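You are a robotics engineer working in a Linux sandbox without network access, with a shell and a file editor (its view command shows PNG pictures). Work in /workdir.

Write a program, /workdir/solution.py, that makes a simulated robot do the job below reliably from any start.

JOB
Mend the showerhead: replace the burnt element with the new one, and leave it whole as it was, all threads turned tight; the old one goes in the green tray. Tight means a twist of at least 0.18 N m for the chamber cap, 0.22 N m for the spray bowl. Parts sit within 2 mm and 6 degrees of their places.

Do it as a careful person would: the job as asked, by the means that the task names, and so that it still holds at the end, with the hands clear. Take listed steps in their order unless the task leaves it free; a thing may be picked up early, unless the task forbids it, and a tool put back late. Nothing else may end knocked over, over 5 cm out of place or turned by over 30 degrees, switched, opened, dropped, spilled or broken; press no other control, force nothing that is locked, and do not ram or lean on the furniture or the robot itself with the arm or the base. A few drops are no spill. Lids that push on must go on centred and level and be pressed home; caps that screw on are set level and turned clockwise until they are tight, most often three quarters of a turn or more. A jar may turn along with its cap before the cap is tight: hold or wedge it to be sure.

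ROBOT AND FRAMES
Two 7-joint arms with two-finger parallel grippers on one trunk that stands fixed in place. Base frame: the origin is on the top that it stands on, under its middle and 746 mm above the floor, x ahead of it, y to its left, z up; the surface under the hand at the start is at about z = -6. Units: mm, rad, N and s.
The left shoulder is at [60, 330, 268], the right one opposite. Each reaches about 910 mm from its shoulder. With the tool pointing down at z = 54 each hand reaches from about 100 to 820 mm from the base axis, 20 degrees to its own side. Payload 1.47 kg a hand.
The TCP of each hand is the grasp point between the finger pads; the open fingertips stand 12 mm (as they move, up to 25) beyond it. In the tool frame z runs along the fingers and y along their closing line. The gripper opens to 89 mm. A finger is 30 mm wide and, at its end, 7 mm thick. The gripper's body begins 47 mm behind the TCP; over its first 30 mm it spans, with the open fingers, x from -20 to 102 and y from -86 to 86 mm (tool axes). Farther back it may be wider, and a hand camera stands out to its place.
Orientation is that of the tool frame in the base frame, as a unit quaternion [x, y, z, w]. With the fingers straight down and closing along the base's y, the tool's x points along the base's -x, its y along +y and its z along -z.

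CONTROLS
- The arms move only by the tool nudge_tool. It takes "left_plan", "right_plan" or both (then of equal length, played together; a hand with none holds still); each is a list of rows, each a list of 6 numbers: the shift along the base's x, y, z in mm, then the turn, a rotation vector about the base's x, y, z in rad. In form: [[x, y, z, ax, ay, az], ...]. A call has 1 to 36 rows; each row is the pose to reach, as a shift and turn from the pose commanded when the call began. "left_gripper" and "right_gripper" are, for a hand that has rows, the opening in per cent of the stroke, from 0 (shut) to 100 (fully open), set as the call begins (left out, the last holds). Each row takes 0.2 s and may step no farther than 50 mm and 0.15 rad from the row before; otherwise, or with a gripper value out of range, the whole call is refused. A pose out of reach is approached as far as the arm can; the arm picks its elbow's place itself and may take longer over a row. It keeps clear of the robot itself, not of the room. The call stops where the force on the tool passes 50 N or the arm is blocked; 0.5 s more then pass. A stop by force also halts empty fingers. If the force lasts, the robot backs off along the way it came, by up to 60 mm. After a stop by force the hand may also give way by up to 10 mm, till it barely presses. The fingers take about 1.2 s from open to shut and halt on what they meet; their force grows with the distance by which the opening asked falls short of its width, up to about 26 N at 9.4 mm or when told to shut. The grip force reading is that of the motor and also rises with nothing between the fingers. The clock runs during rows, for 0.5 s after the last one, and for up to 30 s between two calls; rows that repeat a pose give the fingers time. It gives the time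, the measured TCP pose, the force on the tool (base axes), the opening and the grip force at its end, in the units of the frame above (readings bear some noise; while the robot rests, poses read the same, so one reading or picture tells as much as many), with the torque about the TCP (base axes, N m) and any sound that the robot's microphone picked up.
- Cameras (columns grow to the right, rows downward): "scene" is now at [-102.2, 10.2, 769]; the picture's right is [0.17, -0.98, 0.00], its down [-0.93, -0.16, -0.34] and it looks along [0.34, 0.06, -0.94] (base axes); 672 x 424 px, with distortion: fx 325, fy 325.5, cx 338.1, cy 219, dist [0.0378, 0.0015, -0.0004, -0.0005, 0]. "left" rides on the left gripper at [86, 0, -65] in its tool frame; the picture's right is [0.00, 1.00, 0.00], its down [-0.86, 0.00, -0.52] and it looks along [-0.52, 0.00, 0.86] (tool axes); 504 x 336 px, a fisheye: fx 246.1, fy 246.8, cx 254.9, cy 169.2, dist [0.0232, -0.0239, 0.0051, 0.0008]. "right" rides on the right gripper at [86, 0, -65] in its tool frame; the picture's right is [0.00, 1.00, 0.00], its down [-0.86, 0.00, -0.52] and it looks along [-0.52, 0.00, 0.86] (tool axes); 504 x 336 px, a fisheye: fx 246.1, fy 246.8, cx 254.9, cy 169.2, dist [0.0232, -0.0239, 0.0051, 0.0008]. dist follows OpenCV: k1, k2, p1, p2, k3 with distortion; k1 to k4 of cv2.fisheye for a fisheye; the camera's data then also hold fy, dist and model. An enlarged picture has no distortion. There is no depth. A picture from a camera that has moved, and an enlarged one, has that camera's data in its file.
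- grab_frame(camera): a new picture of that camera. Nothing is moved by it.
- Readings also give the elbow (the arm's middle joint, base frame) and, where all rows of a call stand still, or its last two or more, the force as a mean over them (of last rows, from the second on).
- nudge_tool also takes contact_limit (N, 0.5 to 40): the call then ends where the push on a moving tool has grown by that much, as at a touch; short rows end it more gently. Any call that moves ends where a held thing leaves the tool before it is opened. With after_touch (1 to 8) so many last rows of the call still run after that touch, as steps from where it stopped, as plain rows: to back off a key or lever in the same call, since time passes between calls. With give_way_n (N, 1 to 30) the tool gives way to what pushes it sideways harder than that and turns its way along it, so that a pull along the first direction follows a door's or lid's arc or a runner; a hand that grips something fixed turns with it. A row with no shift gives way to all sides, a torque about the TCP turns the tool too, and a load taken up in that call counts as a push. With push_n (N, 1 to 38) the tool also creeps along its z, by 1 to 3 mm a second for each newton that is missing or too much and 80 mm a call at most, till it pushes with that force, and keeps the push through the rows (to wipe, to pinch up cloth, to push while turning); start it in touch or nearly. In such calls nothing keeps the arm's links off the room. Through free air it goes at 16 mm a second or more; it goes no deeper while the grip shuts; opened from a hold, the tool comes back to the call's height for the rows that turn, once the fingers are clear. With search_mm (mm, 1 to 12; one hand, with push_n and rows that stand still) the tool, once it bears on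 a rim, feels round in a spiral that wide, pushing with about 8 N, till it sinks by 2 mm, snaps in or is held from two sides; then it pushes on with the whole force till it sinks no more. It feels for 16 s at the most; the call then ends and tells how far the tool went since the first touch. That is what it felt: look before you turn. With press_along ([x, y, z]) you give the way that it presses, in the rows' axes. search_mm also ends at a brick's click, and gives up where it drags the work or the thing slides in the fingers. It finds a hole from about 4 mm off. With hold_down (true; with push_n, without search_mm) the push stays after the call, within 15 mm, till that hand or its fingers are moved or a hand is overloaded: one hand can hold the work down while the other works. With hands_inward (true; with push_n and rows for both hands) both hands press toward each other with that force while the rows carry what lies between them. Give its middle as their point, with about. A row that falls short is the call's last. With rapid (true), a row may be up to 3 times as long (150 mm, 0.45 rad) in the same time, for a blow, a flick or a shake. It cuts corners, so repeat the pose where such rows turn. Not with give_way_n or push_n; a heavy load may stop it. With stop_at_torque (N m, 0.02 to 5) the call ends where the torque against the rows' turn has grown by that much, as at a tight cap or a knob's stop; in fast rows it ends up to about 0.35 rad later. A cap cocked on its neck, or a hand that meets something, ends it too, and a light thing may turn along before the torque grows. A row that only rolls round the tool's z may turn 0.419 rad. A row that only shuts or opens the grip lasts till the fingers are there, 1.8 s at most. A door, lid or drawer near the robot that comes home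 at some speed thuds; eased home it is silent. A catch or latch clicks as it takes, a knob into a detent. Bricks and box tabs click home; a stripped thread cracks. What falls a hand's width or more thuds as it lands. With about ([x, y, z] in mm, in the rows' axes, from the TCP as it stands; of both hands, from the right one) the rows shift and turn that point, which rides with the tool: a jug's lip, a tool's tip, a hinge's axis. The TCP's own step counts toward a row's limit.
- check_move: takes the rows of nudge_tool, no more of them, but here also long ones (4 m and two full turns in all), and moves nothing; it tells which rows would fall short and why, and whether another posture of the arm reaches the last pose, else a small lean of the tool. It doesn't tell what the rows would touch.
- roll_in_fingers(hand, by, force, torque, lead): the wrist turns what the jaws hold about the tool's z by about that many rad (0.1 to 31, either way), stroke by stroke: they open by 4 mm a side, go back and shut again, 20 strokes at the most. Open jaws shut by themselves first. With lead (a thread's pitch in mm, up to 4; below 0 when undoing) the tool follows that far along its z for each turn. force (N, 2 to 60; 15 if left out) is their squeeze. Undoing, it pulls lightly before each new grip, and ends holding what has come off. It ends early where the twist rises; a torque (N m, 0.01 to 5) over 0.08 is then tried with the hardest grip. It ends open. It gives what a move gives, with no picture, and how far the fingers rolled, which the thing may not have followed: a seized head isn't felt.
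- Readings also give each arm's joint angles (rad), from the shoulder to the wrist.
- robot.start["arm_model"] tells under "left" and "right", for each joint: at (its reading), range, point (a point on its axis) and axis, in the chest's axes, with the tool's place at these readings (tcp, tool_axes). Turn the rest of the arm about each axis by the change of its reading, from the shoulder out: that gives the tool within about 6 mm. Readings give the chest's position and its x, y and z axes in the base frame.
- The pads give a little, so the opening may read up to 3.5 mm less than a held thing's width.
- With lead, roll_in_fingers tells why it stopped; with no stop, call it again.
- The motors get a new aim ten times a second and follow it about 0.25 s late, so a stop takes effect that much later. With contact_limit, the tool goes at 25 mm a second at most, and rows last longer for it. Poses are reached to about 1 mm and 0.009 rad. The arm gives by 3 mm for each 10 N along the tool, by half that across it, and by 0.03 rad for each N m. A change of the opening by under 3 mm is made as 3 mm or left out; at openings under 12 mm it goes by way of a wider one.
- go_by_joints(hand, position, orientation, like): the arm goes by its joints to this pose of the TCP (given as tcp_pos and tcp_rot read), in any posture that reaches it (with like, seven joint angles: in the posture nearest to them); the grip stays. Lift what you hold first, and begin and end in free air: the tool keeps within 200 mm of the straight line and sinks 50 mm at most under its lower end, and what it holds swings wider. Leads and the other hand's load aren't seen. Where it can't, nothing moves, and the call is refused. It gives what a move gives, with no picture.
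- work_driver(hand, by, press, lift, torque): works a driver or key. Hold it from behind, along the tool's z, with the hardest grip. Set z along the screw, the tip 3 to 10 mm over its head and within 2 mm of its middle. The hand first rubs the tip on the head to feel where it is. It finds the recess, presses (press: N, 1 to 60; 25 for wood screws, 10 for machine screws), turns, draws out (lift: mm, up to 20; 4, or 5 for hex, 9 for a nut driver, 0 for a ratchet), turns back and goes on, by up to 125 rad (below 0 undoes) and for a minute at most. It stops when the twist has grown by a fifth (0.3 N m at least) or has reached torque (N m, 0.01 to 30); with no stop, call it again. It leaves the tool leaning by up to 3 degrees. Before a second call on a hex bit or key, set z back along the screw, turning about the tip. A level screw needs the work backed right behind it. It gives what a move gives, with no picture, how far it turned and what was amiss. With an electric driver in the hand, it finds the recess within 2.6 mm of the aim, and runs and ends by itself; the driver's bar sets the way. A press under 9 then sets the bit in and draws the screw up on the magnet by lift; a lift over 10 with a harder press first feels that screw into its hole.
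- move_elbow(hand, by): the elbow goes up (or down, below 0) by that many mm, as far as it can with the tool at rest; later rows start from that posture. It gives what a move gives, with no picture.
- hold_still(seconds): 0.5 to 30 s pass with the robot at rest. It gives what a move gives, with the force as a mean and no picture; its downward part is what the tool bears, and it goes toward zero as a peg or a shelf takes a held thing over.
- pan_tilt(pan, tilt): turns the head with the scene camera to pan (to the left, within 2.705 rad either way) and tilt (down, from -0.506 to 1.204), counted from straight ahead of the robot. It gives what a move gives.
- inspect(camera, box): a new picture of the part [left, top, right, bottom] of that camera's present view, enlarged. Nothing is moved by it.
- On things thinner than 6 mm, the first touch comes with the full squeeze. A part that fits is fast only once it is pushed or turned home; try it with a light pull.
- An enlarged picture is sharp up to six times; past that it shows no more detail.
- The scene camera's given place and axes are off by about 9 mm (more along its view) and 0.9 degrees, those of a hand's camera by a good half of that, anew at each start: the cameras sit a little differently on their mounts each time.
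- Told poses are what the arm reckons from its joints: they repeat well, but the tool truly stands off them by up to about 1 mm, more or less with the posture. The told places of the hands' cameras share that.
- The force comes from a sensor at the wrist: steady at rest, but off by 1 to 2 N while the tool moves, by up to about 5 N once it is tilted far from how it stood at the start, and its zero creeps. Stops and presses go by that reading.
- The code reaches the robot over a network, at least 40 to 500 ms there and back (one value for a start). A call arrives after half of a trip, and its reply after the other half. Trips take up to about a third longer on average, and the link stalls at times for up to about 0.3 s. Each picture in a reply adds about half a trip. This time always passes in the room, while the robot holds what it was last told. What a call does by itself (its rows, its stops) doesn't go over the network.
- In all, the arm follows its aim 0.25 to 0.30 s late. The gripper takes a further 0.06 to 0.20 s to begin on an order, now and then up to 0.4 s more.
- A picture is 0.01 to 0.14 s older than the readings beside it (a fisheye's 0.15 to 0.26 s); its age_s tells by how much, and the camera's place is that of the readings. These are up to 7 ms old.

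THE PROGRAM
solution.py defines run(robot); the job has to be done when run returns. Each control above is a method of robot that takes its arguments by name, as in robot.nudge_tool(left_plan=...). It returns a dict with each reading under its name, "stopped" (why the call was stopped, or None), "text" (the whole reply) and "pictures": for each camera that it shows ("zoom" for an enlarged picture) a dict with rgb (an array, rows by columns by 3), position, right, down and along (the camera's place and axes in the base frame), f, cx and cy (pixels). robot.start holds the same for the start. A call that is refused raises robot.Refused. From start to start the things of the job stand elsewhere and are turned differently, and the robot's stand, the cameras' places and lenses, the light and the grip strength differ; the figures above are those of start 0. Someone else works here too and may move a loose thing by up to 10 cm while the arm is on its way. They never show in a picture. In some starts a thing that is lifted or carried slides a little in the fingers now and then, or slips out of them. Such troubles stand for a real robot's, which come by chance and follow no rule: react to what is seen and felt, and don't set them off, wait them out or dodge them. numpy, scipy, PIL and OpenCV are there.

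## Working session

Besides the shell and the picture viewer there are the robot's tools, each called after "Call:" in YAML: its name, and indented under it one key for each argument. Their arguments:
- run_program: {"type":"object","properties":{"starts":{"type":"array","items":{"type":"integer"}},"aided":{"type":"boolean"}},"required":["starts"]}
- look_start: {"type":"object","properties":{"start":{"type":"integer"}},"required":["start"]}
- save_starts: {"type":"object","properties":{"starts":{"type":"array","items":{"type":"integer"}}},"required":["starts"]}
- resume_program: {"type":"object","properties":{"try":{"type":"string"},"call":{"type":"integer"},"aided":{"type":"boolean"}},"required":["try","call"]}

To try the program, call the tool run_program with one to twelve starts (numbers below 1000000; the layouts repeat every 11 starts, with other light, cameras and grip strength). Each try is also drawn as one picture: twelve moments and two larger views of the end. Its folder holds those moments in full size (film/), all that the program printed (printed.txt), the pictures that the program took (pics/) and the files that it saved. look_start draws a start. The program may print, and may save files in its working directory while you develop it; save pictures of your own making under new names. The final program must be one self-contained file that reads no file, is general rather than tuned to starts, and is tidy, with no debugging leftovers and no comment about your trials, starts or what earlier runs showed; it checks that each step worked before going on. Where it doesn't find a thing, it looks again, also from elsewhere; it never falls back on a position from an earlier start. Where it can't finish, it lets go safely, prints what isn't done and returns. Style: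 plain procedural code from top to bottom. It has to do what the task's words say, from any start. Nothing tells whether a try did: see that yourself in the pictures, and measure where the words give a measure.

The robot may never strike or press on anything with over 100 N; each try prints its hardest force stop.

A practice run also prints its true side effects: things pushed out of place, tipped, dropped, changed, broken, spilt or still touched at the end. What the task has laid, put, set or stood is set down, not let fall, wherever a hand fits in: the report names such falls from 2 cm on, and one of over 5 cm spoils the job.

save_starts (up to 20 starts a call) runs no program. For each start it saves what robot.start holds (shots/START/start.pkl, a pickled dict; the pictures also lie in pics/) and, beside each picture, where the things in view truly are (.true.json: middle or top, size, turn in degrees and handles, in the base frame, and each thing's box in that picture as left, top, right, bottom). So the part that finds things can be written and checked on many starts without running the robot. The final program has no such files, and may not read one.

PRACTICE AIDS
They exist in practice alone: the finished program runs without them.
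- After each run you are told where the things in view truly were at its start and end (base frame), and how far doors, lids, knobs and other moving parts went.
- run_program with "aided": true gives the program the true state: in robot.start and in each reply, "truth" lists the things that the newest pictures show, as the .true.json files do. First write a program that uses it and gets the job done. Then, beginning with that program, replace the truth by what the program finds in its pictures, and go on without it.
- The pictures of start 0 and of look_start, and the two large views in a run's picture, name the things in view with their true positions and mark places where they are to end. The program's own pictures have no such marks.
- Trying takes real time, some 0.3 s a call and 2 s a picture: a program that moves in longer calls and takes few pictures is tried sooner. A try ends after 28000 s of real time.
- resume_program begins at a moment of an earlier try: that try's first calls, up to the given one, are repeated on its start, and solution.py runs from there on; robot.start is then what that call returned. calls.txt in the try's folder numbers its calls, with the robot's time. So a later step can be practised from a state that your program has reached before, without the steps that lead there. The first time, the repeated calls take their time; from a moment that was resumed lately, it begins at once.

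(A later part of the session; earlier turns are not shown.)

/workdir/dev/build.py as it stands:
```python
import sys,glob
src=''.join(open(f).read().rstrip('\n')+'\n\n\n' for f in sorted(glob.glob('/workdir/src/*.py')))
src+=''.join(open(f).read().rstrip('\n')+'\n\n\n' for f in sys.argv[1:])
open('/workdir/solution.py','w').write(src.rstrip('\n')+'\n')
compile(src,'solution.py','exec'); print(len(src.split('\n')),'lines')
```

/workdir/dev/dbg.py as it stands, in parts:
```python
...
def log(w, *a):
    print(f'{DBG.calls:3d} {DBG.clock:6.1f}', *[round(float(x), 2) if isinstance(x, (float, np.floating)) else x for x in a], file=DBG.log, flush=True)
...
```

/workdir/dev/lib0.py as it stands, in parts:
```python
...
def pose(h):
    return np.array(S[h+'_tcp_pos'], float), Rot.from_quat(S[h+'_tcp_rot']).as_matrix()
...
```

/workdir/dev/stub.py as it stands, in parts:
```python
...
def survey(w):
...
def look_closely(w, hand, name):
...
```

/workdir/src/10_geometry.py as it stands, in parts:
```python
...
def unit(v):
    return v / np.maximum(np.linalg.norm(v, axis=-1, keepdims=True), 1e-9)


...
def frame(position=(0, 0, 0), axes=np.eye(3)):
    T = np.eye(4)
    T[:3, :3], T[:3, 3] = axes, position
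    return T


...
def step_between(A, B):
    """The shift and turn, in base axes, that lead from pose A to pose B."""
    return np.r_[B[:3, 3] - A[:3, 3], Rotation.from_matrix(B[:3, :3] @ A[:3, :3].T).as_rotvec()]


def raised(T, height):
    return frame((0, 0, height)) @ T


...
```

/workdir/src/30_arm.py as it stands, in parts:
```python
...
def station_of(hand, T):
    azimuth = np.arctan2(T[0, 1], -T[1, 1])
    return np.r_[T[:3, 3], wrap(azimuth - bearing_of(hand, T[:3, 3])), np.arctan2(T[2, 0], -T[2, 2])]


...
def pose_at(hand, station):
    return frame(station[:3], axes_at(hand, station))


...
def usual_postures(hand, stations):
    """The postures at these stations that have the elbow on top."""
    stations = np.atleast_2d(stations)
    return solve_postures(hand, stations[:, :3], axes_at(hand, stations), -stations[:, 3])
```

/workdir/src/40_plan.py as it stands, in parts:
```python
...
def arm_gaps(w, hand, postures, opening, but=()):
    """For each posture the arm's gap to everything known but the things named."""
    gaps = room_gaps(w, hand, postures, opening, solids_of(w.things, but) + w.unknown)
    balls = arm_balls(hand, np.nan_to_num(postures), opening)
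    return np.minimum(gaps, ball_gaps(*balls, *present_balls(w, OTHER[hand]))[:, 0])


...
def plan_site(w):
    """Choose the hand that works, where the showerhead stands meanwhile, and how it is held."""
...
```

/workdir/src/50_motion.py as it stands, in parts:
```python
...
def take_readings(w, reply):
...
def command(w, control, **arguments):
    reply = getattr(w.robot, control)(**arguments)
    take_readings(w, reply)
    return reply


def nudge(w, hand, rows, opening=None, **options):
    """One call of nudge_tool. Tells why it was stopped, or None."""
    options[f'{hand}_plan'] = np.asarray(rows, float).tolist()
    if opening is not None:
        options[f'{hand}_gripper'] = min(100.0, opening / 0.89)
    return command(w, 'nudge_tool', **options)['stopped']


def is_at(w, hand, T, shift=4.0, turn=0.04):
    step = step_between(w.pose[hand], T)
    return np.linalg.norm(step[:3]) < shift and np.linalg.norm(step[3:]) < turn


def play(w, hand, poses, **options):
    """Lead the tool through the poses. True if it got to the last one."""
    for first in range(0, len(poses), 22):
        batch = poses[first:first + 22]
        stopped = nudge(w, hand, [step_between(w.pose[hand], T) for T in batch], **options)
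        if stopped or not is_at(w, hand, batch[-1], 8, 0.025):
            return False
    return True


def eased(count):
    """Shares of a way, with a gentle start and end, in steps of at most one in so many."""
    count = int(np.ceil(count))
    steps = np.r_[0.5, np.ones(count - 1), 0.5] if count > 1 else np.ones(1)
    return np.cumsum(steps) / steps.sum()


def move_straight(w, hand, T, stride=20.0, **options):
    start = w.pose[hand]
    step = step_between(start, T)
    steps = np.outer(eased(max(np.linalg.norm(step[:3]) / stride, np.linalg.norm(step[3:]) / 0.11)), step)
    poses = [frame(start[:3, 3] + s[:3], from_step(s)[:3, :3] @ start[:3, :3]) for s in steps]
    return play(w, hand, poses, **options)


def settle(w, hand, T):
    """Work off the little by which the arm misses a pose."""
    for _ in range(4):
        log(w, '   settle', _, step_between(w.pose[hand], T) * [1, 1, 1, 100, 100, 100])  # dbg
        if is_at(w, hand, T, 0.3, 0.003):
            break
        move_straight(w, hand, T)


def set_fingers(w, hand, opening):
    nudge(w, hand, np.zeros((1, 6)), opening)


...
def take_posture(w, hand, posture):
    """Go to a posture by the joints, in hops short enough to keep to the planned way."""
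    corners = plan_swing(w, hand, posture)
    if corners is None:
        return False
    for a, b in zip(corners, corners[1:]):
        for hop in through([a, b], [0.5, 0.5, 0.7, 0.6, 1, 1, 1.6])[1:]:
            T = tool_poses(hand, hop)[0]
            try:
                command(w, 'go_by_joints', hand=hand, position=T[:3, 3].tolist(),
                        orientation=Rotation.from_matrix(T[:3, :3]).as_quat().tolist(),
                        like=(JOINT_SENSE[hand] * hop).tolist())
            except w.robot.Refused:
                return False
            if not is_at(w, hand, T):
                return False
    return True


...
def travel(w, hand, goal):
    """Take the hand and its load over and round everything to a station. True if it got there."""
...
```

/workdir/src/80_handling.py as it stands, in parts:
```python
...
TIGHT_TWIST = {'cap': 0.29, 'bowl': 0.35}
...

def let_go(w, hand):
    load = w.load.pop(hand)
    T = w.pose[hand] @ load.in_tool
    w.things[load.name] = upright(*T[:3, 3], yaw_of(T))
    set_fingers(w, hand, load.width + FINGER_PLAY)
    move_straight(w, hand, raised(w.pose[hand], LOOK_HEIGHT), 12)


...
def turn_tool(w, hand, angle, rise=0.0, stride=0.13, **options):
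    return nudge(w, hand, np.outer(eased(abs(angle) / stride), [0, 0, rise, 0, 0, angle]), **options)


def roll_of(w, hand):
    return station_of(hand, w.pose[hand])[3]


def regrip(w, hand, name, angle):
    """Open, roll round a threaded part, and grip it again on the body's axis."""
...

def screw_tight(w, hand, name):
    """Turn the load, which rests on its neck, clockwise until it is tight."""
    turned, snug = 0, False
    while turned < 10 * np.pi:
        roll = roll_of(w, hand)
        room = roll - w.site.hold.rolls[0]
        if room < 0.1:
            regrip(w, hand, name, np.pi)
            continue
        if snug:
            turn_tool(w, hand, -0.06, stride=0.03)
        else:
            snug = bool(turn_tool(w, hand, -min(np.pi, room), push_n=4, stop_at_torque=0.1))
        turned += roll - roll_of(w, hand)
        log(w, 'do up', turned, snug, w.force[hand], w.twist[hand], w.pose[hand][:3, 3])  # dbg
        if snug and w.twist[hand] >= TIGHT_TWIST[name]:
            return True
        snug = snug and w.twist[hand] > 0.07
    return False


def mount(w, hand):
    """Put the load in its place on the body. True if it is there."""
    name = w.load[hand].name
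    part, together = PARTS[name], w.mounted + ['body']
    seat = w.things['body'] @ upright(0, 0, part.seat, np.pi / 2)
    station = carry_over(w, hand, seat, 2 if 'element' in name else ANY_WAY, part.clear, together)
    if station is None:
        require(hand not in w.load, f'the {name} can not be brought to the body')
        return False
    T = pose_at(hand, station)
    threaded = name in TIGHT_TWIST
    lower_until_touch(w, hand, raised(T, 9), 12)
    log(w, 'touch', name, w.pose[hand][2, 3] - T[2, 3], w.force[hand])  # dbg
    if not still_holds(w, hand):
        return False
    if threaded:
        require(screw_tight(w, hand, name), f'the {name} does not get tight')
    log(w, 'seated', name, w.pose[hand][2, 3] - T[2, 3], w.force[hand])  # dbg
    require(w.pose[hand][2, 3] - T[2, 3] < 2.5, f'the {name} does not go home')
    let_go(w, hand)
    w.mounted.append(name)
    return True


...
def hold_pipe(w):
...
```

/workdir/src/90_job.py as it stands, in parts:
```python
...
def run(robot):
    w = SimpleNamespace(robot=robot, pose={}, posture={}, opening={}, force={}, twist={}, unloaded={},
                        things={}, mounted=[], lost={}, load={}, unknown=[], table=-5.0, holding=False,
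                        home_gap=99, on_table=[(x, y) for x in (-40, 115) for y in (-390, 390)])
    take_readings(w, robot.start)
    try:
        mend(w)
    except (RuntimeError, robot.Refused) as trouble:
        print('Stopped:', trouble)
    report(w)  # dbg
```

```bash
cd /workdir && f=$(ls -d runs/* | tail -1)/log.txt; grep settle $f | head -24 | cut -c1-100; grep -v settle $f | tail -n +9 | cut -c1-150
```

```text
 19   31.1    settle 0 [ -0.1   -0.7  -15.2    0.21  -0.19   0.44]
 20   32.7    settle 1 [-0.2   0.5   0.2   0.21 -0.19 -0.56]
 21   33.6    settle 2 [ 0.6   0.5   0.   -0.41  0.39 -0.16]
 22   34.6    settle 3 [-0.5  -0.5   0.   -0.21  0.19  0.04]
 24   38.1    settle 0 [-0.5  -0.6   0.1   0.62 -0.58 -0.16]
 25   39.1    settle 1 [-0.1   0.7   0.2  -0.21  0.39  0.84]
 26   40.0    settle 2 [-0.2  -0.4   0.   -0.38 -0.81 -0.16]
 27   41.0    settle 3 [ 0.4  -0.3   0.1   0.39  0.21 -0.16]
 29   43.5    settle 0 [-0.6   1.   -0.5  -0.21  0.19 -0.16]
 30   44.5    settle 1 [ 0.5   0.1  -0.5  -0.21  0.19 -0.16]
 31   45.4    settle 2 [-0.7   0.    0.6  -0.18 -0.8   0.64]
 32   46.5    settle 3 [ 0.5  -0.1  -0.4   0.59  0.22 -0.16]
 43   63.2    settle 0 [ 0.42 -0.31 -0.21  0.09  0.05  0.71]
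 44   64.2    settle 1 [-0.58  0.59 -0.11  0.05 -0.04 -0.3 ]
 45   65.1    settle 2 [ 0.52 -0.61 -0.11  0.05 -0.04 -0.3 ]
 46   66.2    settle 3 [ 0.42  0.59 -0.01  0.11 -0.03 -0.16]
 51   71.1    settle 0 [  0.1    1.5  -15.2   -0.42  -0.16  -0.12]
 52   72.4    settle 1 [-0.1  -0.6  -0.3   0.2  -0.02 -0.12]
 53   73.5    settle 2 [-0.5   0.5   0.1   0.2  -0.02 -0.12]
 54   74.4    settle 3 [-0.4   0.4   0.1   0.2  -0.02 -0.12]
 56   78.0    settle 0 [-0.6  -0.2   0.1   0.2  -0.02  0.08]
 57   79.0    settle 1 [ 0.7  -0.2   0.    0.2  -0.02  0.08]
 58   79.9    settle 2 [-0.6   0.9   0.1   0.2  -0.02  0.08]
 59   80.8    settle 3 [ 0.7  -0.4   0.4  -0.82 -0.12 -0.91]
 68   94.8 undo 2.27 None [-0.3 -2.9  1.2] -0.04 [194.1 131.  146.3]
 78  114.3 undo 3.14 None [-0.4 -0.6 -0.1] -0.04 [194.1 130.9 148.2]
 79  116.0      > nudge_tool stopped in row 5 (right hand): touch
 79  116.0 pull False 0.5 0.1
 90  136.1 undo 3.14 None [-0.1  0.1  0.3] -0.03 [193.8 130.7 150.1]
 91  137.8      > nudge_tool stopped in row 5 (right hand): touch
 91  137.8 pull False 0.1 0.0
102  158.6 undo 3.14 None [-0.5 -0.2 -1.3] 0.0 [193.4 130.4 151.9]
103  160.7 pull True 1.4 3.7
107  174.6 travel right 4 235.9 [ 328.56 -199.42  124.9    -0.06   -0.  ] True
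108  174.6 held bowl [-0.63 -0.02 -0.9 ] 0
118  187.5      > nudge_tool stopped in row 11 (right hand): touch
118  187.5 set down True -0.7 [-0.2  0.1 -0.4]
122  195.9 travel right 4 182.5 [194.   131.   182.5    0.07   0.  ] True
123  195.9 look disc [-1.  0.  0.  0.  0.  0.] 0
141  220.7 travel right 4 149.0 [237.94  11.21  52.9    0.08  -0.  ] True
142  220.7 held disc [-0.17  0.2   0.7 ] 1
152  233.6      > nudge_tool stopped in row 9 (right hand): touch
152  233.6 set down True 0.4 [-0.2  0.1  0.9]
157  245.4 travel right 4 150.0 [193.   131.   150.    -2.68   0.  ] True
158  245.4 look cap [0. 0. 0. 0. 0. 0.] 0
175  270.8 undo 3.14 None [-0.4 -0.2  0.4] -0.02 [192.8 130.6  92.3]
185  289.6 undo 3.14 None [ 0.  -0.1  0.7] -0.01 [192.7 130.5  94.5]
186  291.4      > nudge_tool stopped in row 5 (right hand): touch
186  291.4 pull False 1.1 0.0
197  311.2 undo 3.14 None [-0.4 -0.6  2.2] 0.01 [193.2 131.8  96.5]
198  313.4 pull True 0.5 3.8
201  321.7 travel right 4 150.7 [ 73.23 115.67  63.5   -0.75   0.  ] True
202  321.7 held cap [-0.76  0.3   0.4 ] 1
212  334.2      > nudge_tool stopped in row 9 (right hand): touch
212  334.2 set down True 0.3 [-0.1 -0.2  0.3]
216  342.9 travel right 4 157.5 [193.  131.  157.5  -1.5   0. ] True
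217  342.9 look old element [0. 0. 0. 0. 0. 0.] 0
232  367.8 travel right 5 146.0 [  53.69 -106.65   99.5    -1.99   -0.  ] True
233  367.8 held old element [-0.4   0.35  0.2 ] 0
243  381.3      > nudge_tool stopped in row 11 (right hand): touch
243  381.3 set down True 0.0 [-0.2  0.   0.9]
247  387.7 travel right 4 134.4 [149.   -9.  130.5  -2.    0. ] True
248  387.7 look new element [0. 0. 0. 0. 0. 0.] 0
262  408.1 travel right 4 145.7 [193.13 131.18 145.7   -1.5    0.  ] True
263  408.1 held new element [-0.63  0.39 -0.2 ] 1
274  425.2      > nudge_tool stopped in row 2 (right hand): touch
274  425.2 touch new element -0.1 [-0.3 -0.4  0.8]
274  425.2 seated new element -0.1 [-0.3 -0.4  0.8]
278  433.7 travel right 4 157.8 [ 73.48 115.07  98.3   -0.76   0.  ] True
279  433.7 look cap [-0.48 -0.07 -0.3   0.    0.    0.  ] 0
297  458.4 travel right 4 140.6 [193.04 131.31 140.6   -0.33  -0.  ] True
298  458.4 held cap [-0.29  0.12  0.3 ] 0
308  472.8      > nudge_tool stopped in row 14 (right hand): touch
308  472.8 touch cap 6.2 [-0.5 -0.5  0.9]
309  478.3 do up 2.37 False [-0.6 -1.4  3.5] 0.05 [192.8 130.8  94.9]
319  498.8 do up 5.52 False [-0.5 -2.3  5.3] 0.04 [192.8 130.8  93.4]
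329  519.7 do up 8.65 False [-0.7 -1.   3.6] 0.05 [192.8 131.   91.2]
339  534.6      > nudge_tool stopped in row 5 (right hand): the torque grew by the amount asked; the commanded pose is now the measured one
339  534.6 do up 9.06 True [ 0.3 -0.6  0.9] -0.14 [193.1 131.4  91.9]
340  535.7      > nudge_tool stopped in row 2 (right hand): the torque grew by the amount asked; the commanded pose is now the measured one
340  535.7 do up 9.09 True [ 0.8 -0.6  0.4] -0.16 [193.2 131.5  91.9]
341  536.8      > nudge_tool stopped in row 3 (right hand): the torque grew by the amount asked; the commanded pose is now the measured one
341  536.8 do up 9.12 True [ 0.8 -1.   0.9] -0.12 [193.2 131.6  91.9]
342  537.9      > nudge_tool stopped in row 2 (right hand): the torque grew by the amount asked; the commanded pose is now the measured one
342  537.9 do up 9.14 True [ 0.5 -0.8  1.2] -0.17 [192.9 131.7  91.9]
343  539.0      > nudge_tool stopped in row 2 (right hand): the torque grew by the amount asked; the commanded pose is now the measured one
343  539.0 do up 9.16 True [ 0.7 -0.4  0.5] -0.16 [192.7 131.8  91.8]
344  540.0      > nudge_tool stopped in row 2 (right hand): the torque grew by the amount asked; the commanded pose is now the measured one
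344  540.0 do up 9.19 True [ 0.5 -0.4  0.6] -0.21 [192.4 132.1  91.7]
345  541.1      > nudge_tool stopped in row 2 (right hand): the torque grew by the amount asked; the commanded pose is now the measured one
345  541.1 do up 9.21 True [ 0.6 -0.5  0.5] -0.22 [192.2 132.4  91.7]
346  542.2      > nudge_tool stopped in row 2 (right hand): the torque grew by the amount asked; the commanded pose is now the measured one
346  542.2 do up 9.23 True [ 1.  -0.3  0.5] -0.23 [192.  132.5  91.7]
347  543.3      > nudge_tool stopped in row 2 (right hand): the torque grew by the amount asked; the commanded pose is now the measured one
347  543.3 do up 9.25 True [ 1.  -0.8  0.3] -0.24 [191.7 132.6  91.9]
348  544.4      > nudge_tool stopped in row 2 (right hand): the torque grew by the amount asked; the commanded pose is now the measured one
348  544.4 do up 9.27 True [ 0.8 -0.8  0.6] -0.25 [191.4 132.9  91.9]
349  545.5      > nudge_tool stopped in row 2 (right hand): the torque grew by the amount asked; the commanded pose is now the measured one
349  545.5 do up 9.29 True [ 0.3 -0.7  0.6] -0.26 [191.1 133.3  91.7]
350  546.6      > nudge_tool stopped in row 2 (right hand): the torque grew by the amount asked; the commanded pose is now the measured one
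350  546.6 do up 9.32 True [ 0.7 -0.7  0.8] -0.29 [190.8 133.5  91.7]
351  547.7      > nudge_tool stopped in row 3 (right hand): the torque grew by the amount asked; the commanded pose is now the measured one
351  547.7 do up 9.34 True [ 1.  -0.7  0.7] -0.27 [190.2 133.8  91.6]
352  548.8      > nudge_tool stopped in row 2 (right hand): the torque grew by the amount asked; the commanded pose is now the measured one
352  548.8 do up 9.37 True [ 1.  -0.7  0.5] -0.29 [190.  133.9  91.5]
353  549.9      > nudge_tool stopped in row 2 (right hand): the torque grew by the amount asked; the commanded pose is now the measured one
353  549.9 do up 9.39 True [ 1.6 -1.   0.6] -0.3 [189.9 134.1  91.5]
354  551.0      > nudge_tool stopped in row 3 (right hand): the torque grew by the amount asked; the commanded pose is now the measured one
354  551.0 do up 9.42 True [ 1.2 -0.8  0.6] -0.32 [189.8 134.2  91.5]
355  552.2      > nudge_tool stopped in row 3 (right hand): the torque grew by the amount asked; the commanded pose is now the measured one
355  552.2 do up 9.45 True [ 0.9 -0.5  0.6] -0.23 [189.4 134.5  91.5]
356  553.3      > nudge_tool stopped in row 2 (right hand): the torque grew by the amount asked; the commanded pose is now the measured one
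356  553.3 do up 9.48 True [ 0.8 -0.4  0.7] -0.32 [188.8 134.6  91.6]
357  554.4      > nudge_tool stopped in row 3 (right hand): the torque grew by the amount asked; the commanded pose is now the measured one
357  554.4 do up 9.5 True [ 0.6 -0.7  0.4] -0.3 [188.6 134.8  91.6]
358  555.5      > nudge_tool stopped in row 3 (right hand): the torque grew by the amount asked; the commanded pose is now the measured one
358  555.5 do up 9.53 True [ 1.3 -0.6  0.4] -0.3 [188.5 134.9  91.6]
359  556.6      > nudge_tool stopped in row 3 (right hand): the torque grew by the amount asked; the commanded pose is now the measured one
359  556.6 do up 9.56 True [ 1.9 -0.6  0.4] -0.32 [187.4 135.6  91.5]
360  557.7      > nudge_tool stopped in row 2 (right hand): the torque grew by the amount asked; the commanded pose is now the measured one
360  557.7 do up 9.59 True [ 1.4 -0.8  1.5] -0.26 [187.9 135.7  91.4]
361  558.9      > nudge_tool stopped in row 3 (right hand): the torque grew by the amount asked; the commanded pose is now the measured one
361  558.9 do up 9.62 True [ 0.6 -0.6  1.1] -0.17 [186.1 136.   91.5]
362  560.0      > nudge_tool stopped in row 2 (right hand): the torque grew by the amount asked; the commanded pose is now the measured one
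362  560.0 do up 9.64 True [ 0.7 -0.8  1.3] -0.18 [185.9 136.2  91.5]
363  561.1      > nudge_tool stopped in row 2 (right hand): the torque grew by the amount asked; the commanded pose is now the measured one
363  561.1 do up 9.65 True [-0.4 -0.3  0.9] -0.05 [184.9 136.6  91.6]
364  562.2      > nudge_tool stopped in row 2 (right hand): the torque grew by the amount asked; the commanded pose is now the measured one
364  562.2 do up 9.67 True [ 0.1 -0.5  1. ] -0.01 [184.7 136.8  91.5]
365  563.2      > nudge_tool stopped in row 2 (right hand): the torque grew by the amount asked; the commanded pose is now the measured one
365  563.2 do up 9.68 True [ 0.8 -1.1  0.9] -0.13 [184.6 136.8  91.6]
366  564.3      > nudge_tool stopped in row 2 (right hand): the torque grew by the amount asked; the commanded pose is now the measured one
366  564.3 do up 9.7 True [ 0.6 -0.4  0.7] -0.1 [184.5 136.8  91.4]
367  565.4      > nudge_tool stopped in row 2 (right hand): the torque grew by the amount asked; the commanded pose is now the measured one
367  565.4 do up 9.71 True [ 0.6 -0.8  1.1] -0.17 [184.4 137.1  91.4]
368  566.5      > nudge_tool stopped in row 3 (right hand): the torque grew by the amount asked; the commanded pose is now the measured one
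368  566.5 do up 9.74 True [ 1.3 -0.1  0.5] -0.25 [184.2 137.4  91.1]
369  567.6      > nudge_tool stopped in row 2 (right hand): the torque grew by the amount asked; the commanded pose is now the measured one
369  567.6 do up 9.76 True [ 0.8 -0.1  0.6] -0.32 [183.5 137.6  91. ]
370  568.6      > nudge_tool stopped in row 2 (right hand): the torque grew by the amount asked; the commanded pose is now the measured one
370  568.6 do up 9.78 True [1.3 0.1 0.5] -0.29 [183.4 137.9  91. ]
371  569.7      > nudge_tool stopped in row 2 (right hand): the torque grew by the amount asked; the commanded pose is now the measured one
371  569.7 do up 9.81 True [ 1.5 -1.   0.9] -0.31 [183.3 138.5  91.1]
372  570.8      > nudge_tool stopped in row 3 (right hand): the torque grew by the amount asked; the commanded pose is now the measured one
372  570.8 do up 9.83 True [ 1.8 -1.   1.6] -0.33 [183.5 138.9  91. ]
373  572.0      > nudge_tool stopped in row 3 (right hand): the torque grew by the amount asked; the commanded pose is now the measured one
373  572.0 do up 9.86 True [ 1.2 -0.9  1.4] -0.28 [182.1 139.3  91. ]
374  573.0      > nudge_tool stopped in row 2 (right hand): the torque grew by the amount asked; the commanded pose is now the measured one
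374  573.0 do up 9.89 True [ 2.  -1.3  1.6] -0.32 [182.1 139.4  90.9]
375  574.1      > nudge_tool stopped in row 3 (right hand): the torque grew by the amount asked; the commanded pose is now the measured one
375  574.1 do up 9.93 True [1.4 0.  0.3] -0.32 [180.5 139.7  91. ]
376  575.2      > nudge_tool stopped in row 3 (right hand): the torque grew by the amount asked; the commanded pose is now the measured one
376  575.2 do up 9.95 True [ 1.5 -0.5  0.9] -0.31 [180.3 139.8  91. ]
377  576.3      > nudge_tool stopped in row 3 (right hand): the torque grew by the amount asked; the commanded pose is now the measured one
377  576.3 do up 9.98 True [ 1.4 -0.6  0.4] -0.27 [179.2 140.3  90.9]
378  577.5      > nudge_tool stopped in row 3 (right hand): the torque grew by the amount asked; the commanded pose is now the measured one
378  577.5 do up 10.01 True [ 1.  -1.4  1.2] -0.26 [178.6 140.8  90.9]
379  578.6      > nudge_tool stopped in row 3 (right hand): the torque grew by the amount asked; the commanded pose is now the measured one
379  578.6 do up 10.04 True [ 1.3 -0.5  0.7] -0.31 [178.3 140.6  90.8]
380  579.7      > nudge_tool stopped in row 3 (right hand): the torque grew by the amount asked; the commanded pose is now the measured one
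380  579.7 do up 10.07 True [1.7 0.8 0.2] -0.3 [177.  141.4  90.5]
381  580.8      > nudge_tool stopped in row 3 (right hand): the torque grew by the amount asked; the commanded pose is now the measured one
381  580.8 do up 10.1 True [ 1.1 -1.2  1.3] -0.32 [176.6 141.6  90.4]
382  581.9      > nudge_tool stopped in row 3 (right hand): the torque grew by the amount asked; the commanded pose is now the measured one
382  581.9 do up 10.13 True [ 0.9 -1.   0.9] -0.31 [176.  142.   90.1]
383  583.0      > nudge_tool stopped in row 3 (right hand): the torque grew by the amount asked; the commanded pose is now the measured one
383  583.0 do up 10.16 True [ 0.6 -1.3  1.1] -0.3 [175.2 142.4  90.3]
384  584.1      > nudge_tool stopped in row 3 (right hand): the torque grew by the amount asked; the commanded pose is now the measured one
384  584.1 do up 10.18 True [ 0.8 -0.6  0.8] -0.24 [175.3 143.   90.4]
385  585.3      > nudge_tool stopped in row 2 (right hand): the torque grew by the amount asked; the commanded pose is now the measured one
385  585.3 do up 10.21 True [ 1.  -0.5  0.6] -0.26 [174.8 143.2  90.4]
386  586.4      > nudge_tool stopped in row 2 (right hand): the torque grew by the amount asked; the commanded pose is now the measured one
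386  586.4 do up 10.23 True [ 0.9 -0.7  0.9] -0.27 [174.5 143.3  90.3]
387  587.4      > nudge_tool stopped in row 2 (right hand): the torque grew by the amount asked; the commanded pose is now the measured one
387  587.4 do up 10.25 True [ 1.4 -1.   1. ] -0.32 [174.3 143.4  90.3]
388  588.5      > nudge_tool stopped in row 2 (right hand): the torque grew by the amount asked; the commanded pose is now the measured one
388  588.5 do up 10.28 True [ 1.1 -1.2  1.3] -0.31 [174.2 143.6  90.2]
389  589.6      > nudge_tool stopped in row 2 (right hand): the torque grew by the amount asked; the commanded pose is now the measured one
389  589.6 do up 10.31 True [ 0.7 -1.   1.1] -0.31 [173.2 143.9  90.2]
390  590.8      > nudge_tool stopped in row 3 (right hand): the torque grew by the amount asked; the commanded pose is now the measured one
390  590.8 do up 10.34 True [ 1.  -1.2  0.9] -0.26 [172.8 144.2  90.2]
391  591.8      > nudge_tool stopped in row 2 (right hand): the torque grew by the amount asked; the commanded pose is now the measured one
391  591.8 do up 10.36 True [ 1.1 -1.   0.9] -0.32 [171.9 144.8  90.1]
392  592.9      > nudge_tool stopped in row 2 (right hand): the torque grew by the amount asked; the commanded pose is now the measured one
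392  592.9 do up 10.39 True [ 1.4 -1.   0.5] -0.27 [171.6 144.9  90. ]
393  594.0      > nudge_tool stopped in row 2 (right hand): the torque grew by the amount asked; the commanded pose is now the measured one
393  594.0 do up 10.42 True [ 1.3 -0.8  1.1] -0.25 [171.2 145.1  90. ]
394  595.2      > nudge_tool stopped in row 3 (right hand): the torque grew by the amount asked; the commanded pose is now the measured one
394  595.2 do up 10.45 True [ 1.  -0.6  0.6] -0.32 [171.  145.5  90. ]
395  596.3      > nudge_tool stopped in row 3 (right hand): the torque grew by the amount asked; the commanded pose is now the measured one
395  596.3 do up 10.47 True [ 0.7 -0.9  1.3] -0.21 [170.8 145.7  90. ]
396  597.4      > nudge_tool stopped in row 3 (right hand): the torque grew by the amount asked; the commanded pose is now the measured one
396  597.4 do up 10.5 True [ 1.2 -0.9  0.7] -0.32 [170.5 145.7  90. ]
397  598.5      > nudge_tool stopped in row 3 (right hand): the torque grew by the amount asked; the commanded pose is now the measured one
397  598.5 do up 10.53 True [ 1.1 -1.   0.9] -0.32 [170.5 146.7  89.9]
398  599.7      > nudge_tool stopped in row 2 (right hand): the torque grew by the amount asked; the commanded pose is now the measured one
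398  599.7 do up 10.56 True [ 1.  -0.9  0.9] -0.26 [169.5 146.7  89.7]
399  600.8      > nudge_tool stopped in row 2 (right hand): the torque grew by the amount asked; the commanded pose is now the measured one
399  600.8 do up 10.58 True [ 0.8 -0.8  0.9] -0.31 [169.3 146.8  89.7]
400  601.9      > nudge_tool stopped in row 2 (right hand): the torque grew by the amount asked; the commanded pose is now the measured one
400  601.9 do up 10.6 True [ 0.5 -0.4  0.5] -0.26 [169.  147.   89.7]
401  603.1      > nudge_tool stopped in row 2 (right hand): the torque grew by the amount asked; the commanded pose is now the measured one
401  603.1 do up 10.62 True [ 2.  -1.8  1.3] -0.32 [169.6 146.8  89.7]
402  604.3      > nudge_tool stopped in row 3 (right hand): the torque grew by the amount asked; the commanded pose is now the measured one
402  604.3 do up 10.65 True [ 0.7 -1.5  1.4] -0.19 [169.  147.9  89.8]
403  605.4      > nudge_tool stopped in row 2 (right hand): the torque grew by the amount asked; the commanded pose is now the measured one
403  605.4 do up 10.68 True [ 0.2 -1.   0.9] -0.22 [168.5 148.1  89.8]
404  606.5      > nudge_tool stopped in row 2 (right hand): the torque grew by the amount asked; the commanded pose is now the measured one
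404  606.5 do up 10.69 True [-0.2 -0.4  1.3] -0.05 [168.1 148.1  89.7]
405  607.6      > nudge_tool stopped in row 2 (right hand): the torque grew by the amount asked; the commanded pose is now the measured one
405  607.6 do up 10.7 True [-0.1  0.5  0.9] -0.11 [168.2 148.2  89.7]
406  608.6      > nudge_tool stopped in row 2 (right hand): the torque grew by the amount asked; the commanded pose is now the measured one
406  608.6 do up 10.71 True [1.  0.2 0.4] -0.19 [168.8 148.1  89.6]
407  609.8      > nudge_tool stopped in row 2 (right hand): the torque grew by the amount asked; the commanded pose is now the measured one
407  609.8 do up 10.74 True [ 0.6 -0.2  1. ] -0.13 [167.5 148.3  89.8]
408  610.8      > nudge_tool stopped in row 2 (right hand): the torque grew by the amount asked; the commanded pose is now the measured one
408  610.8 do up 10.75 True [0.6 0.2 0.9] -0.12 [167.4 148.4  89.8]
409  611.9      > nudge_tool stopped in row 2 (right hand): the torque grew by the amount asked; the commanded pose is now the measured one
409  611.9 do up 10.76 True [-0.2  1.   0.5] 0.04 [166.9 149.   89.6]
410  612.9      > nudge_tool stopped in row 2 (right hand): the torque grew by the amount asked; the commanded pose is now the measured one
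410  612.9 do up 10.76 True [-0.3  0.5  0.5] 0.07 [166.8 149.1  89.6]
411  613.9      > nudge_tool stopped in row 2 (right hand): the torque grew by the amount asked; the commanded pose is now the measured one
411  613.9 do up 10.77 True [ 0.9 -0.3  0.7] -0.15 [167.4 148.8  89.6]
412  615.0      > nudge_tool stopped in row 2 (right hand): the torque grew by the amount asked; the commanded pose is now the measured one
412  615.0 do up 10.78 True [-0.1  0.   1.1] -0.02 [166.  149.   89.5]
413  616.0      > nudge_tool stopped in row 2 (right hand): the torque grew by the amount asked; the commanded pose is now the measured one
413  616.0 do up 10.79 True [-0.6  0.5  0.2] 0.07 [165.8 149.2  89.5]
414  617.0      > nudge_tool stopped in row 2 (right hand): the torque grew by the amount asked; the commanded pose is now the measured one
414  617.0 do up 10.79 True [-0.2  0.6  0.5] 0.09 [165.7 149.3  89.5]
415  618.4 do up 10.82 True [-1.6  2.3  0.2] 0.98 [164.5 150.3  89.7]
415  618.4 seated cap -0.9 [-1.6  2.3  0.2]
419  628.3 travel right 5 149.5 [237.59  11.05  87.9    0.08   0.  ] True
420  628.3 look disc [ 0.41 -0.05 -0.4   0.    0.    0.  ] 0
438  653.2 travel right 4 148.7 [193.18 131.65 148.7    0.07  -0.  ] True
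439  653.2 held disc [-1.04  0.48  0.5 ] 0
450  669.6      > nudge_tool stopped in row 3 (right hand): touch
450  669.6 touch disc -0.2 [-0.4 -0.4  0.9]
450  669.6 seated disc -0.2 [-0.4 -0.4  0.9]
454  677.7 travel right 4 182.7 [ 329.63 -198.91  159.3    -0.05    0.  ] True
455  677.7 look bowl [-0.63 -1.09  0.7   0.    0.    0.  ] 0
474  705.1 travel right 4 224.4 [192.17 131.21 224.4    0.08  -0.  ] True
475  705.1 held bowl [-0.31 -0.84  0.1 ] 0
480  712.0      > nudge_tool stopped in row 10 (right hand): touch
480  712.0 touch bowl 49.7 [-0.3 -1.5  1.3]
481  717.6 do up 2.77 False [-0.6  0.   1.5] -0.01 [192.3 130.9 193.3]
491  731.0 body [188.0, 180.0, 29.0] -129.0 0 [-2.0, 60.0]
491  731.0 new element [165.0, 150.0, 56.0] -129.0 0 [25.0, 87.0]
491  731.0 bowl [185.0, 129.0, 87.0] 9.0 26 [11.0, 164.0]
491  731.0 leaflet [465.0, 109.0, 130.0] -105.0 0 [-2.0, 263.0]
491  731.0 block [224.0, -88.0, 5.0] -97.0 0 [-2.0, 12.0]
491  731.0 tray [42.0, -146.0, 2.0] -136.0 0 [-2.0, 26.0]
491  731.0 disc [193.0, 130.0, 127.0] -102.0 0 [119.0, 136.0]
491  731.0 cap [164.0, 150.0, 77.0] -173.0 0 [50.0, 105.0]
491  731.0 old element [54.0, -106.0, 33.0] -113.0 0 [2.0, 64.0]
```

```bash
cd /workdir && python3 - <<'EOF'
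s=open('src/50_motion.py').read()
a=s.index("def nudge("); b=s.index("def is_at")
s=s[:a]+'''def nudge(w, hand, rows, opening=None, **options):
    """One call of nudge_tool. Keeps track of the pose commanded; tells why the call was stopped, or None."""
    rows = np.asarray(rows, float)
    options[f'{hand}_plan'] = rows.tolist()
    if opening is not None:
        options[f'{hand}_gripper'] = min(100.0, opening / 0.89)
    stopped = command(w, 'nudge_tool', **options)['stopped']
    w.aim[hand] = stepped(w.aim[hand], rows[-1])
    if stopped or 'push_n' in options or not is_at(w, hand, w.aim[hand]):
        w.aim[hand] = w.pose[hand]
    return stopped


'''+s[b:]
s=s.replace("[step_between(w.pose[hand], T) for T in batch]","[step_between(w.aim[hand], T) for T in batch]")
a=s.index("def move_straight("); b=s.index("def set_fingers")
s=s[:a]+'''def move_straight(w, hand, T, stride=20.0, **options):
    step = step_between(w.aim[hand], T)
    shares = eased(max(np.linalg.norm(step[:3]) / stride, np.linalg.norm(step[3:]) / 0.11))
    return play(w, hand, [stepped(w.aim[hand], share * step) for share in shares], **options)


def settle(w, hand, T):
    """Go to a pose nearby as exactly as the arm can."""
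    for attempt in range(3):
        log(w, '   settle', attempt, step_between(w.pose[hand], T) * [1, 1, 1, 100, 100, 100])  # dbg
        if (np.abs(step_between(w.pose[hand], T)) < np.repeat([0.65, 0.0075], 3)).all():
            break
        if np.allclose(w.aim[hand], T):
            w.aim[hand] = stepped(T, 0.7 * step_between(T, w.pose[hand]))
        move_straight(w, hand, T)


'''+s[b:]
s=s.replace("""            if not is_at(w, hand, T):
                return False
    return True
""","""            w.aim[hand] = w.pose[hand]
            if not is_at(w, hand, T):
                return False
    return True
""")
open('src/50_motion.py','w').write(s)
s=open('src/10_geometry.py').read()
s=s.replace('''def raised(''','''def stepped(T, step):
    return frame(T[:3, 3] + step[:3], Rotation.from_rotvec(step[3:]).as_matrix() @ T[:3, :3])


def raised(''')
open('src/10_geometry.py','w').write(s)
s=open('src/90_job.py').read()
s=s.replace("    take_readings(w, robot.start)\n","    take_readings(w, robot.start)\n    w.aim = dict(w.pose)\n")
open('src/90_job.py','w').write(s)
s=open('src/80_handling.py').read()
a=s.index("def screw_tight("); b=s.index("def mount")
s=s[:a]+'''def screw_tight(w, hand, name):
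    """Turn the load, which rests on its neck, clockwise until it is tight."""
    turned, slowly_until = 0, 0
    while turned < 10 * np.pi:
        roll = roll_of(w, hand)
        room = roll - w.site.hold.rolls[0]
        if room < 0.1:
            regrip(w, hand, name, np.pi)
            continue
        if turned < slowly_until:
            turn_tool(w, hand, -0.05, stride=0.025)
            if w.twist[hand] >= TIGHT_TWIST[name]:
                log(w, 'tight', turned, w.twist[hand], w.force[hand])  # dbg
                return True
        elif turn_tool(w, hand, -min(np.pi, room), stride=0.1, push_n=4, stop_at_torque=0.08):
            slowly_until = turned + roll - roll_of(w, hand) + 0.7
        turned += max(roll - roll_of(w, hand), 0.02)
        log(w, 'do up', turned, w.force[hand], w.twist[hand], w.pose[hand][:3, 3])  # dbg
    return False


'''+s[b:]
s=s.replace("""    let_go(w, hand)
    w.mounted.append(name)
    return True
""","""    let_go(w, hand)
    w.mounted.append(name)
    return look_closely(w, hand, name)
""")
open('src/80_handling.py','w').write(s)
EOF
cat > dev/lg.sh <<'EOF'
#!/bin/bash
# usage: lg.sh start pattern
d=$(ls -d /workdir/runs/*_start$1 | tail -1); grep -E "$2" $d/log.txt | cut -c1-${3:-150}
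EOF
chmod +x dev/lg.sh; python3 dev/build.py dev/dbg.py dev/stub.py
```

```text
1132 lines
```

Call:
run_program:
  starts: [1]
  aided: true

```text
start 1: the program ran to its end; ended at 585 s after 301 calls; force stops 0; side effects: none; picture: runs/020_start1/film.png
truly, at the start (base frame, mm): showerhead body middle [159.0, 169.0, 29.0], turned -87.0 degrees; new element middle [149.0, -9.0, 29.0], turned -130.0 degrees; spray bowl middle [162.0, 130.0, 87.0], turned -87.0 degrees; green tray top [42.0, -146.0, 2.0], turned -136.0 degrees; showerhead leaflet middle [465.0, 109.0, 130.0], turned -105.0 degrees; small wooden block middle [224.0, -88.0, 5.0], turned -97.0 degrees
truly, at the end (base frame, mm): showerhead body middle [254.0, 190.0, 39.0], turned -90.0 degrees; spray bowl middle [313.0, 155.0, 55.0], turned -78.0 degrees; burnt element middle [68.0, -142.0, 16.0], turned 75.0 degrees; green tray top [44.0, -146.0, 2.0], turned -137.0 degrees
cpu 3
```

```bash
cd /workdir && dev/lg.sh 1 'do up|tight|seated|touch [a-z]|shifted' 100 | head -50; dev/lg.sh 1 settle | awk '{print $4}' | sort | uniq -c
```

```text
 28   45.6 shifted True [-1.  -0.2  0.2] 0.0
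169  322.7 touch new element -0.1 [0.1 0.  0.9]
169  322.7 seated new element -0.1 [0.1 0.  0.9]
185  352.8 touch cap 6.2 [-0.3 -0.1  0.8]
186  363.0 do up 2.38 [-0.9 -3.6  4.2] 0.05 [196.  129.3  94.7]
193  384.6 do up 5.51 [-2.2 -4.3  4.2] 0.04 [195.9 129.7  92.4]
201  402.7 do up 8.65 [-1.4 -3.6  4. ] 0.02 [196.1 129.9  90.5]
209  416.7 do up 9.0 [-0.6 -0.1  0.5] -0.09 [195.5 130.1  89.7]
210  418.2 do up 9.04 [-0.5 -0.1  0.5] 0.08 [195.3 130.3  89.6]
211  419.6 do up 9.09 [-0.4 -0.2  0.4] 0.14 [195.1 130.3  89.6]
212  420.9 do up 9.14 [-0.4  0.   0.4] 0.17 [195.1 130.3  89.6]
213  422.3 do up 9.19 [-0.5 -0.9  1.2] 0.22 [195.1 130.3  89.7]
214  423.7 do up 9.23 [-0.2  0.3  0.4] 0.19 [195.  130.3  89.6]
215  425.0 tight 9.23 0.29 [-0.8 -0.3  0.3]
215  425.0 seated cap -0.5 [-0.8 -0.3  0.3]
233  456.2 touch disc -0.2 [-0.3 -0.1  1. ]
233  456.2 seated disc -0.2 [-0.3 -0.1  1. ]
250  489.5 touch bowl 6.4 [-0.2  0.9 -2.1]
251  496.1 do up 2.78 [-0.2  1.1  1.2] 0.0 [195.1 130.1 149.4]
260  515.6 do up 5.92 [-1.2 -1.8  5.1] 0.03 [195.8 129.9 146.8]
266  532.5 do up 9.04 [ 0.1 -0.8  1.3] -0.09 [195.8 130.1 144.8]
272  543.4 do up 9.08 [-0.7 -0.3  0.8] 0.19 [195.6 130.5 144.9]
273  544.8 do up 9.13 [-0.2 -0.3  0.1] 0.11 [195.4 130.6 144.8]
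274  546.1 do up 9.18 [ 0.3 -0.6  0.3] 0.11 [195.3 130.6 144.8]
275  547.5 do up 9.23 [-1.5 -0.1  1. ] 0.3 [195.4 130.5 144.9]
276  548.8 do up 9.28 [-0.9 -0.2  0.5] 0.33 [195.4 130.6 144.8]
277  550.2 do up 9.32 [-0.2 -0.4  0.2] 0.32 [195.  130.6 144.6]
278  551.6 tight 9.32 0.41 [-0.6  0.6  0.2]
278  551.6 seated bowl -0.2 [-0.6  0.6  0.2]
294  575.0 shifted False [ 1.3 -0.4  0.3] 0.01
     58 0
     22 1
     11 2
```

```bash
cd /workdir && grep -v settle runs/020_start1/log.txt | awk '($1>=125 && $1<=152) || $1>=279' | cut -c1-200
```

```text
127  242.1 undo 3.14 None [ 0.  -0.4 -0.1] 0.0 [195.7 129.9  96.7]
128  244.4 pull True 0.4 4.1
131  252.9 travel right 4 151.1 [ 75.67 114.78  63.3   -0.75   0.  ] True
132  252.9 held cap [ 0.55 -0.32  0.3 ] 0
137  260.8      > nudge_tool stopped in row 11 (right hand): touch
137  260.8 set down True 0.6 [-0.1  0.4  0.5]
141  269.6 travel right 4 157.5 [196.   130.   157.5   -1.48   0.  ] True
142  269.6 look old element [ 0.    0.    0.    0.    0.   -0.02] 0
150  287.7 travel right 5 165.0 [  53.79 -106.67   99.4    -1.99   -0.  ] True
151  287.7 held old element [-0.62  0.49 -0.  ] 0
281  555.1 look bowl [-0.12 -0.96  0.2   0.    0.    0.  ] 0
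287  564.6 travel right 4 205.3 [195.   130.   205.     0.13   0.  ] True
288  564.6 look bowl [0. 0. 0. 0. 0. 0.] 0
294  575.0      > nudge_tool right hand out of reach, approached as far as the arm can: row 6 (row 6: the arm would meet the other arm; short by 5.0 mm and 0.035 rad)
294  575.0 shifted False [ 1.3 -0.4  0.3] 0.01
296  577.4      > nudge_tool right hand out of reach, approached as far as the arm can: row 1 (row 1: the arm would meet the other arm; short by 5.0 mm and 0.0 rad)
297  577.4 look bowl [ 4.99  0.45  0.    0.    0.   -0.03] 0
301  584.4 body [254.0, 190.0, 39.0] -90.0 87 [-45.0, 123.0]
301  584.4 new element [284.0, 152.0, 50.0] -90.0 96 [26.0, 73.0]
301  584.4 bowl [313.0, 155.0, 55.0] -78.0 87 [-21.0, 131.0]
301  584.4 leaflet [465.0, 109.0, 130.0] -105.0 0 [-2.0, 263.0]
301  584.4 block [224.0, -88.0, 5.0] -97.0 0 [-2.0, 12.0]
301  584.4 tray [44.0, -146.0, 2.0] -137.0 0 [-2.0, 26.0]
301  584.4 disc [196.0, 130.0, 101.0] -102.0 0 [93.0, 110.0]
301  584.4 cap [195.0, 130.0, 77.0] -139.0 0 [50.0, 105.0]
301  584.4 old element [68.0, -142.0, 16.0] 75.0 96 [-6.0, 39.0]
```

View /workdir/runs/020_start1/film.png

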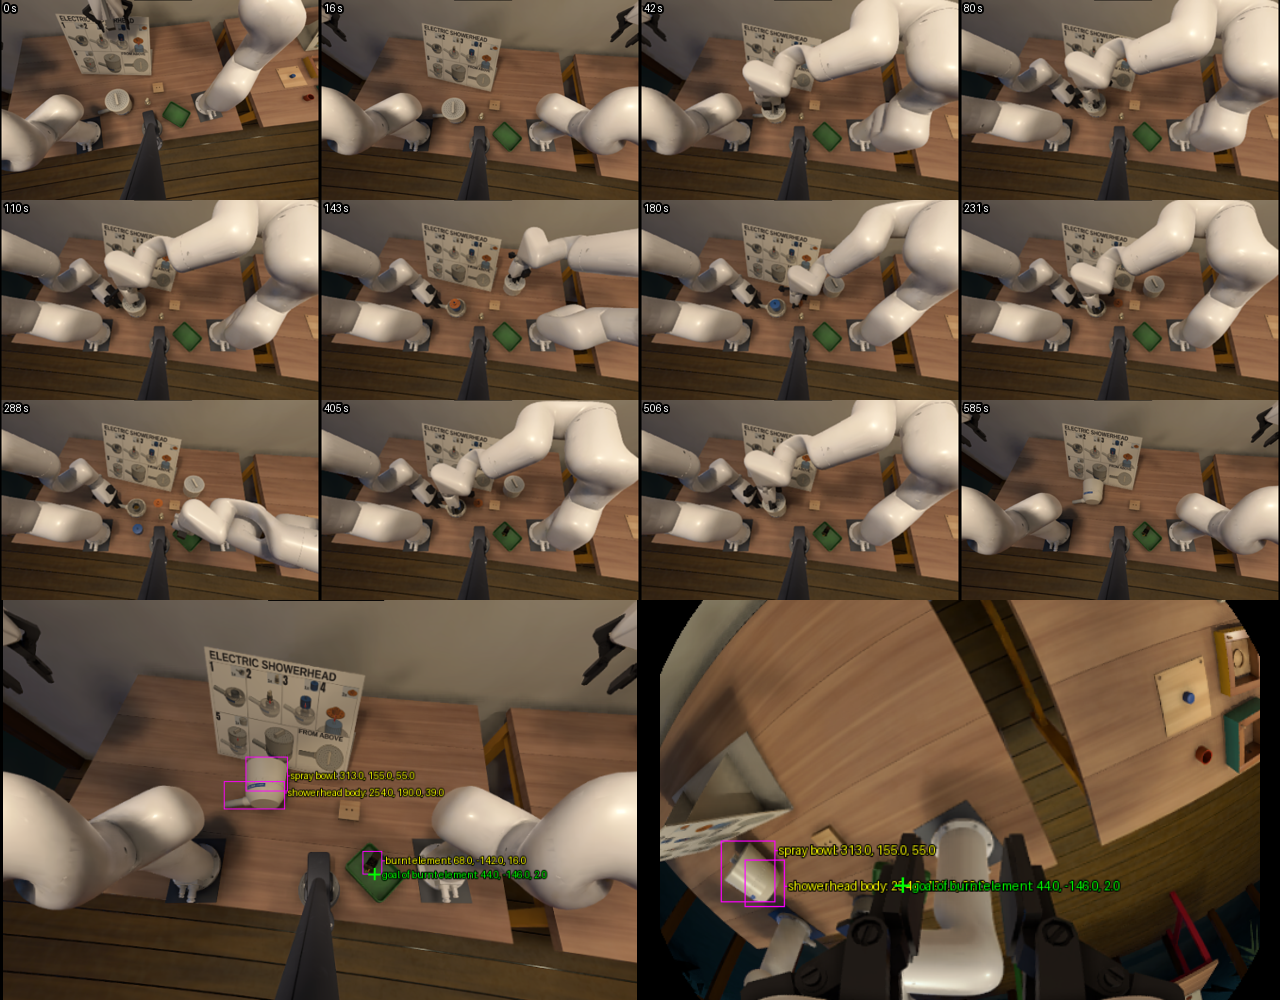

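```bash
cd /workdir && cat > dev/e14.py <<'EOF'
import re
def mend(w):
    survey(w); w.site = plan_site(w); hold_pipe(w); h='right'
    set_fingers(w,h,40)
    travel(w,h,np.array([280,-150,260,0,0.]))
    rng=np.random.default_rng(1); out=[]
    s0=station_of(h,w.pose[h])
    for k in range(260):
        c=[(200,200,100),(100,300,200),(230,280,230),(20,0,70),(-40,0,250),(120,-300,180)][k%6]
        g=np.r_[c+rng.normal(0,35,3),rng.uniform(-2.6,2.6),0]; g[2]=max(g[2],30)
        a=np.r_[280,-150,g[2],g[3],0]
        S=np.linspace(a,g,150); gaps=arm_gaps(w,h,usual_postures(h,S),40,list(w.things))
        if gaps.min()>10: continue
        i0=max(np.argmax(gaps<75)-1,0) if gaps[0]>75 else max(np.argmax(gaps<min(gaps[0]-5,60))-12,0); d=unit(g[:3]-a[:3])
        S=np.vstack([np.linspace(s0,a,4)[1:],[S[i0]+np.r_[d*4*j,0,0] for j in range(33)]])
        r=w.robot.check_move(right_plan=[step_between(w.aim[h],pose_at(h,s)).tolist() for s in S])
        out.append((S,r['text'],dict(w.posture),dict(w.opening)))
    print({k:v for k,v in r.items() if k!='text'})
    pickle.dump(out,open('chk.pkl','wb'))
EOF
python3 dev/build.py dev/dbg.py dev/stub.py dev/e14.py
```

```text
1153 lines
```

Call:
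run_program:
  starts: [0]
  aided: true

```text
start 0: the program ran to its end; ended at 86 s after 273 calls; force stops 0; side effects: shower body is still touched; picture: runs/021_start0/film.png
truly, at the start (base frame, mm): showerhead body middle [184.0, 90.0, 25.0], turned -102.0 degrees; new element middle [287.0, 79.0, 25.0], turned -155.0 degrees; spray bowl middle [176.0, 53.0, 84.0], turned -102.0 degrees; green tray top [107.0, -146.0, -2.0], turned -124.0 degrees; showerhead leaflet middle [458.0, 41.0, 127.0], turned -102.0 degrees; small wooden block middle [236.0, -103.0, 1.0], turned -97.0 degrees; tray middle [107.0, -146.0, 8.0], turned -124.0 degrees
truly, at the end (base frame, mm): showerhead body middle [184.0, 90.0, 25.0], turned -102.0 degrees; new element middle [287.0, 79.0, 25.0], turned -155.0 degrees; spray bowl middle [176.0, 53.0, 84.0], turned -102.0 degrees; green tray top [107.0, -146.0, -2.0], turned -124.0 degrees; small wooden block middle [236.0, -103.0, 1.0], turned -97.0 degrees; showerhead leaflet middle [458.0, 41.0, 127.0], turned -102.0 degrees; tray middle [107.0, -146.0, 8.0], turned -124.0 degrees
{'stopped': None, 'every row is in reach': '', 'truth': [{'name': 'showerhead body', 'centre': [184.0, 90.0, 25.0], 'size': [185.0, 108.0, 62.0], 'yaw': -102.0, 'tilt': 0, 'foot_top_z': [-6.0, 56.0]}, {'name': 'new element', 'centre': [287.0, 79.0, 25.0], 'size': [32.0, 32.0, 62.0], 'yaw': -155.0, 'tilt': 0, 'foot_top_z': [-6.0, 56.0]}, {'name': 'spray bowl', 'centre': [176.0, 53.0, 84.0], 'size': [118.0, 118.0, 89.0], 'yaw': -102.0, 'tilt': 0, 'foot_top_z': [39.0, 128.0]}, {'name': 'green tray', 'top': [107.0, -146.0, -2.0], 'size': [120.0, 90.0], 'yaw': -124.0}, {'name': 'small wooden block', 'centre': [236.0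, -103.0, 1.0], 'size': [60.0, 60.0, 14.0], 'yaw': -97.0, 'tilt': 0, 'foot_top_z': [-6.0, 8.0]}, {'name': 'showerhead leaflet', 'centre': [458.0, 41.0, 127.0], 'size': [420.0, 193.0, 265.0], 'yaw': -102.0, 'tilt': 0, 'foot_top_z': [-6.0, 260.0]}, {'name': 'tray', 'centre': [107.0, -146.0, 8.0], 'size': [130.0, 100.0, 28.0], 'yaw': -124.0, 'tilt': 0, 'foot_top_z': [-6.0, 22.0]}], 'pictures': {}}
cpu 3
```

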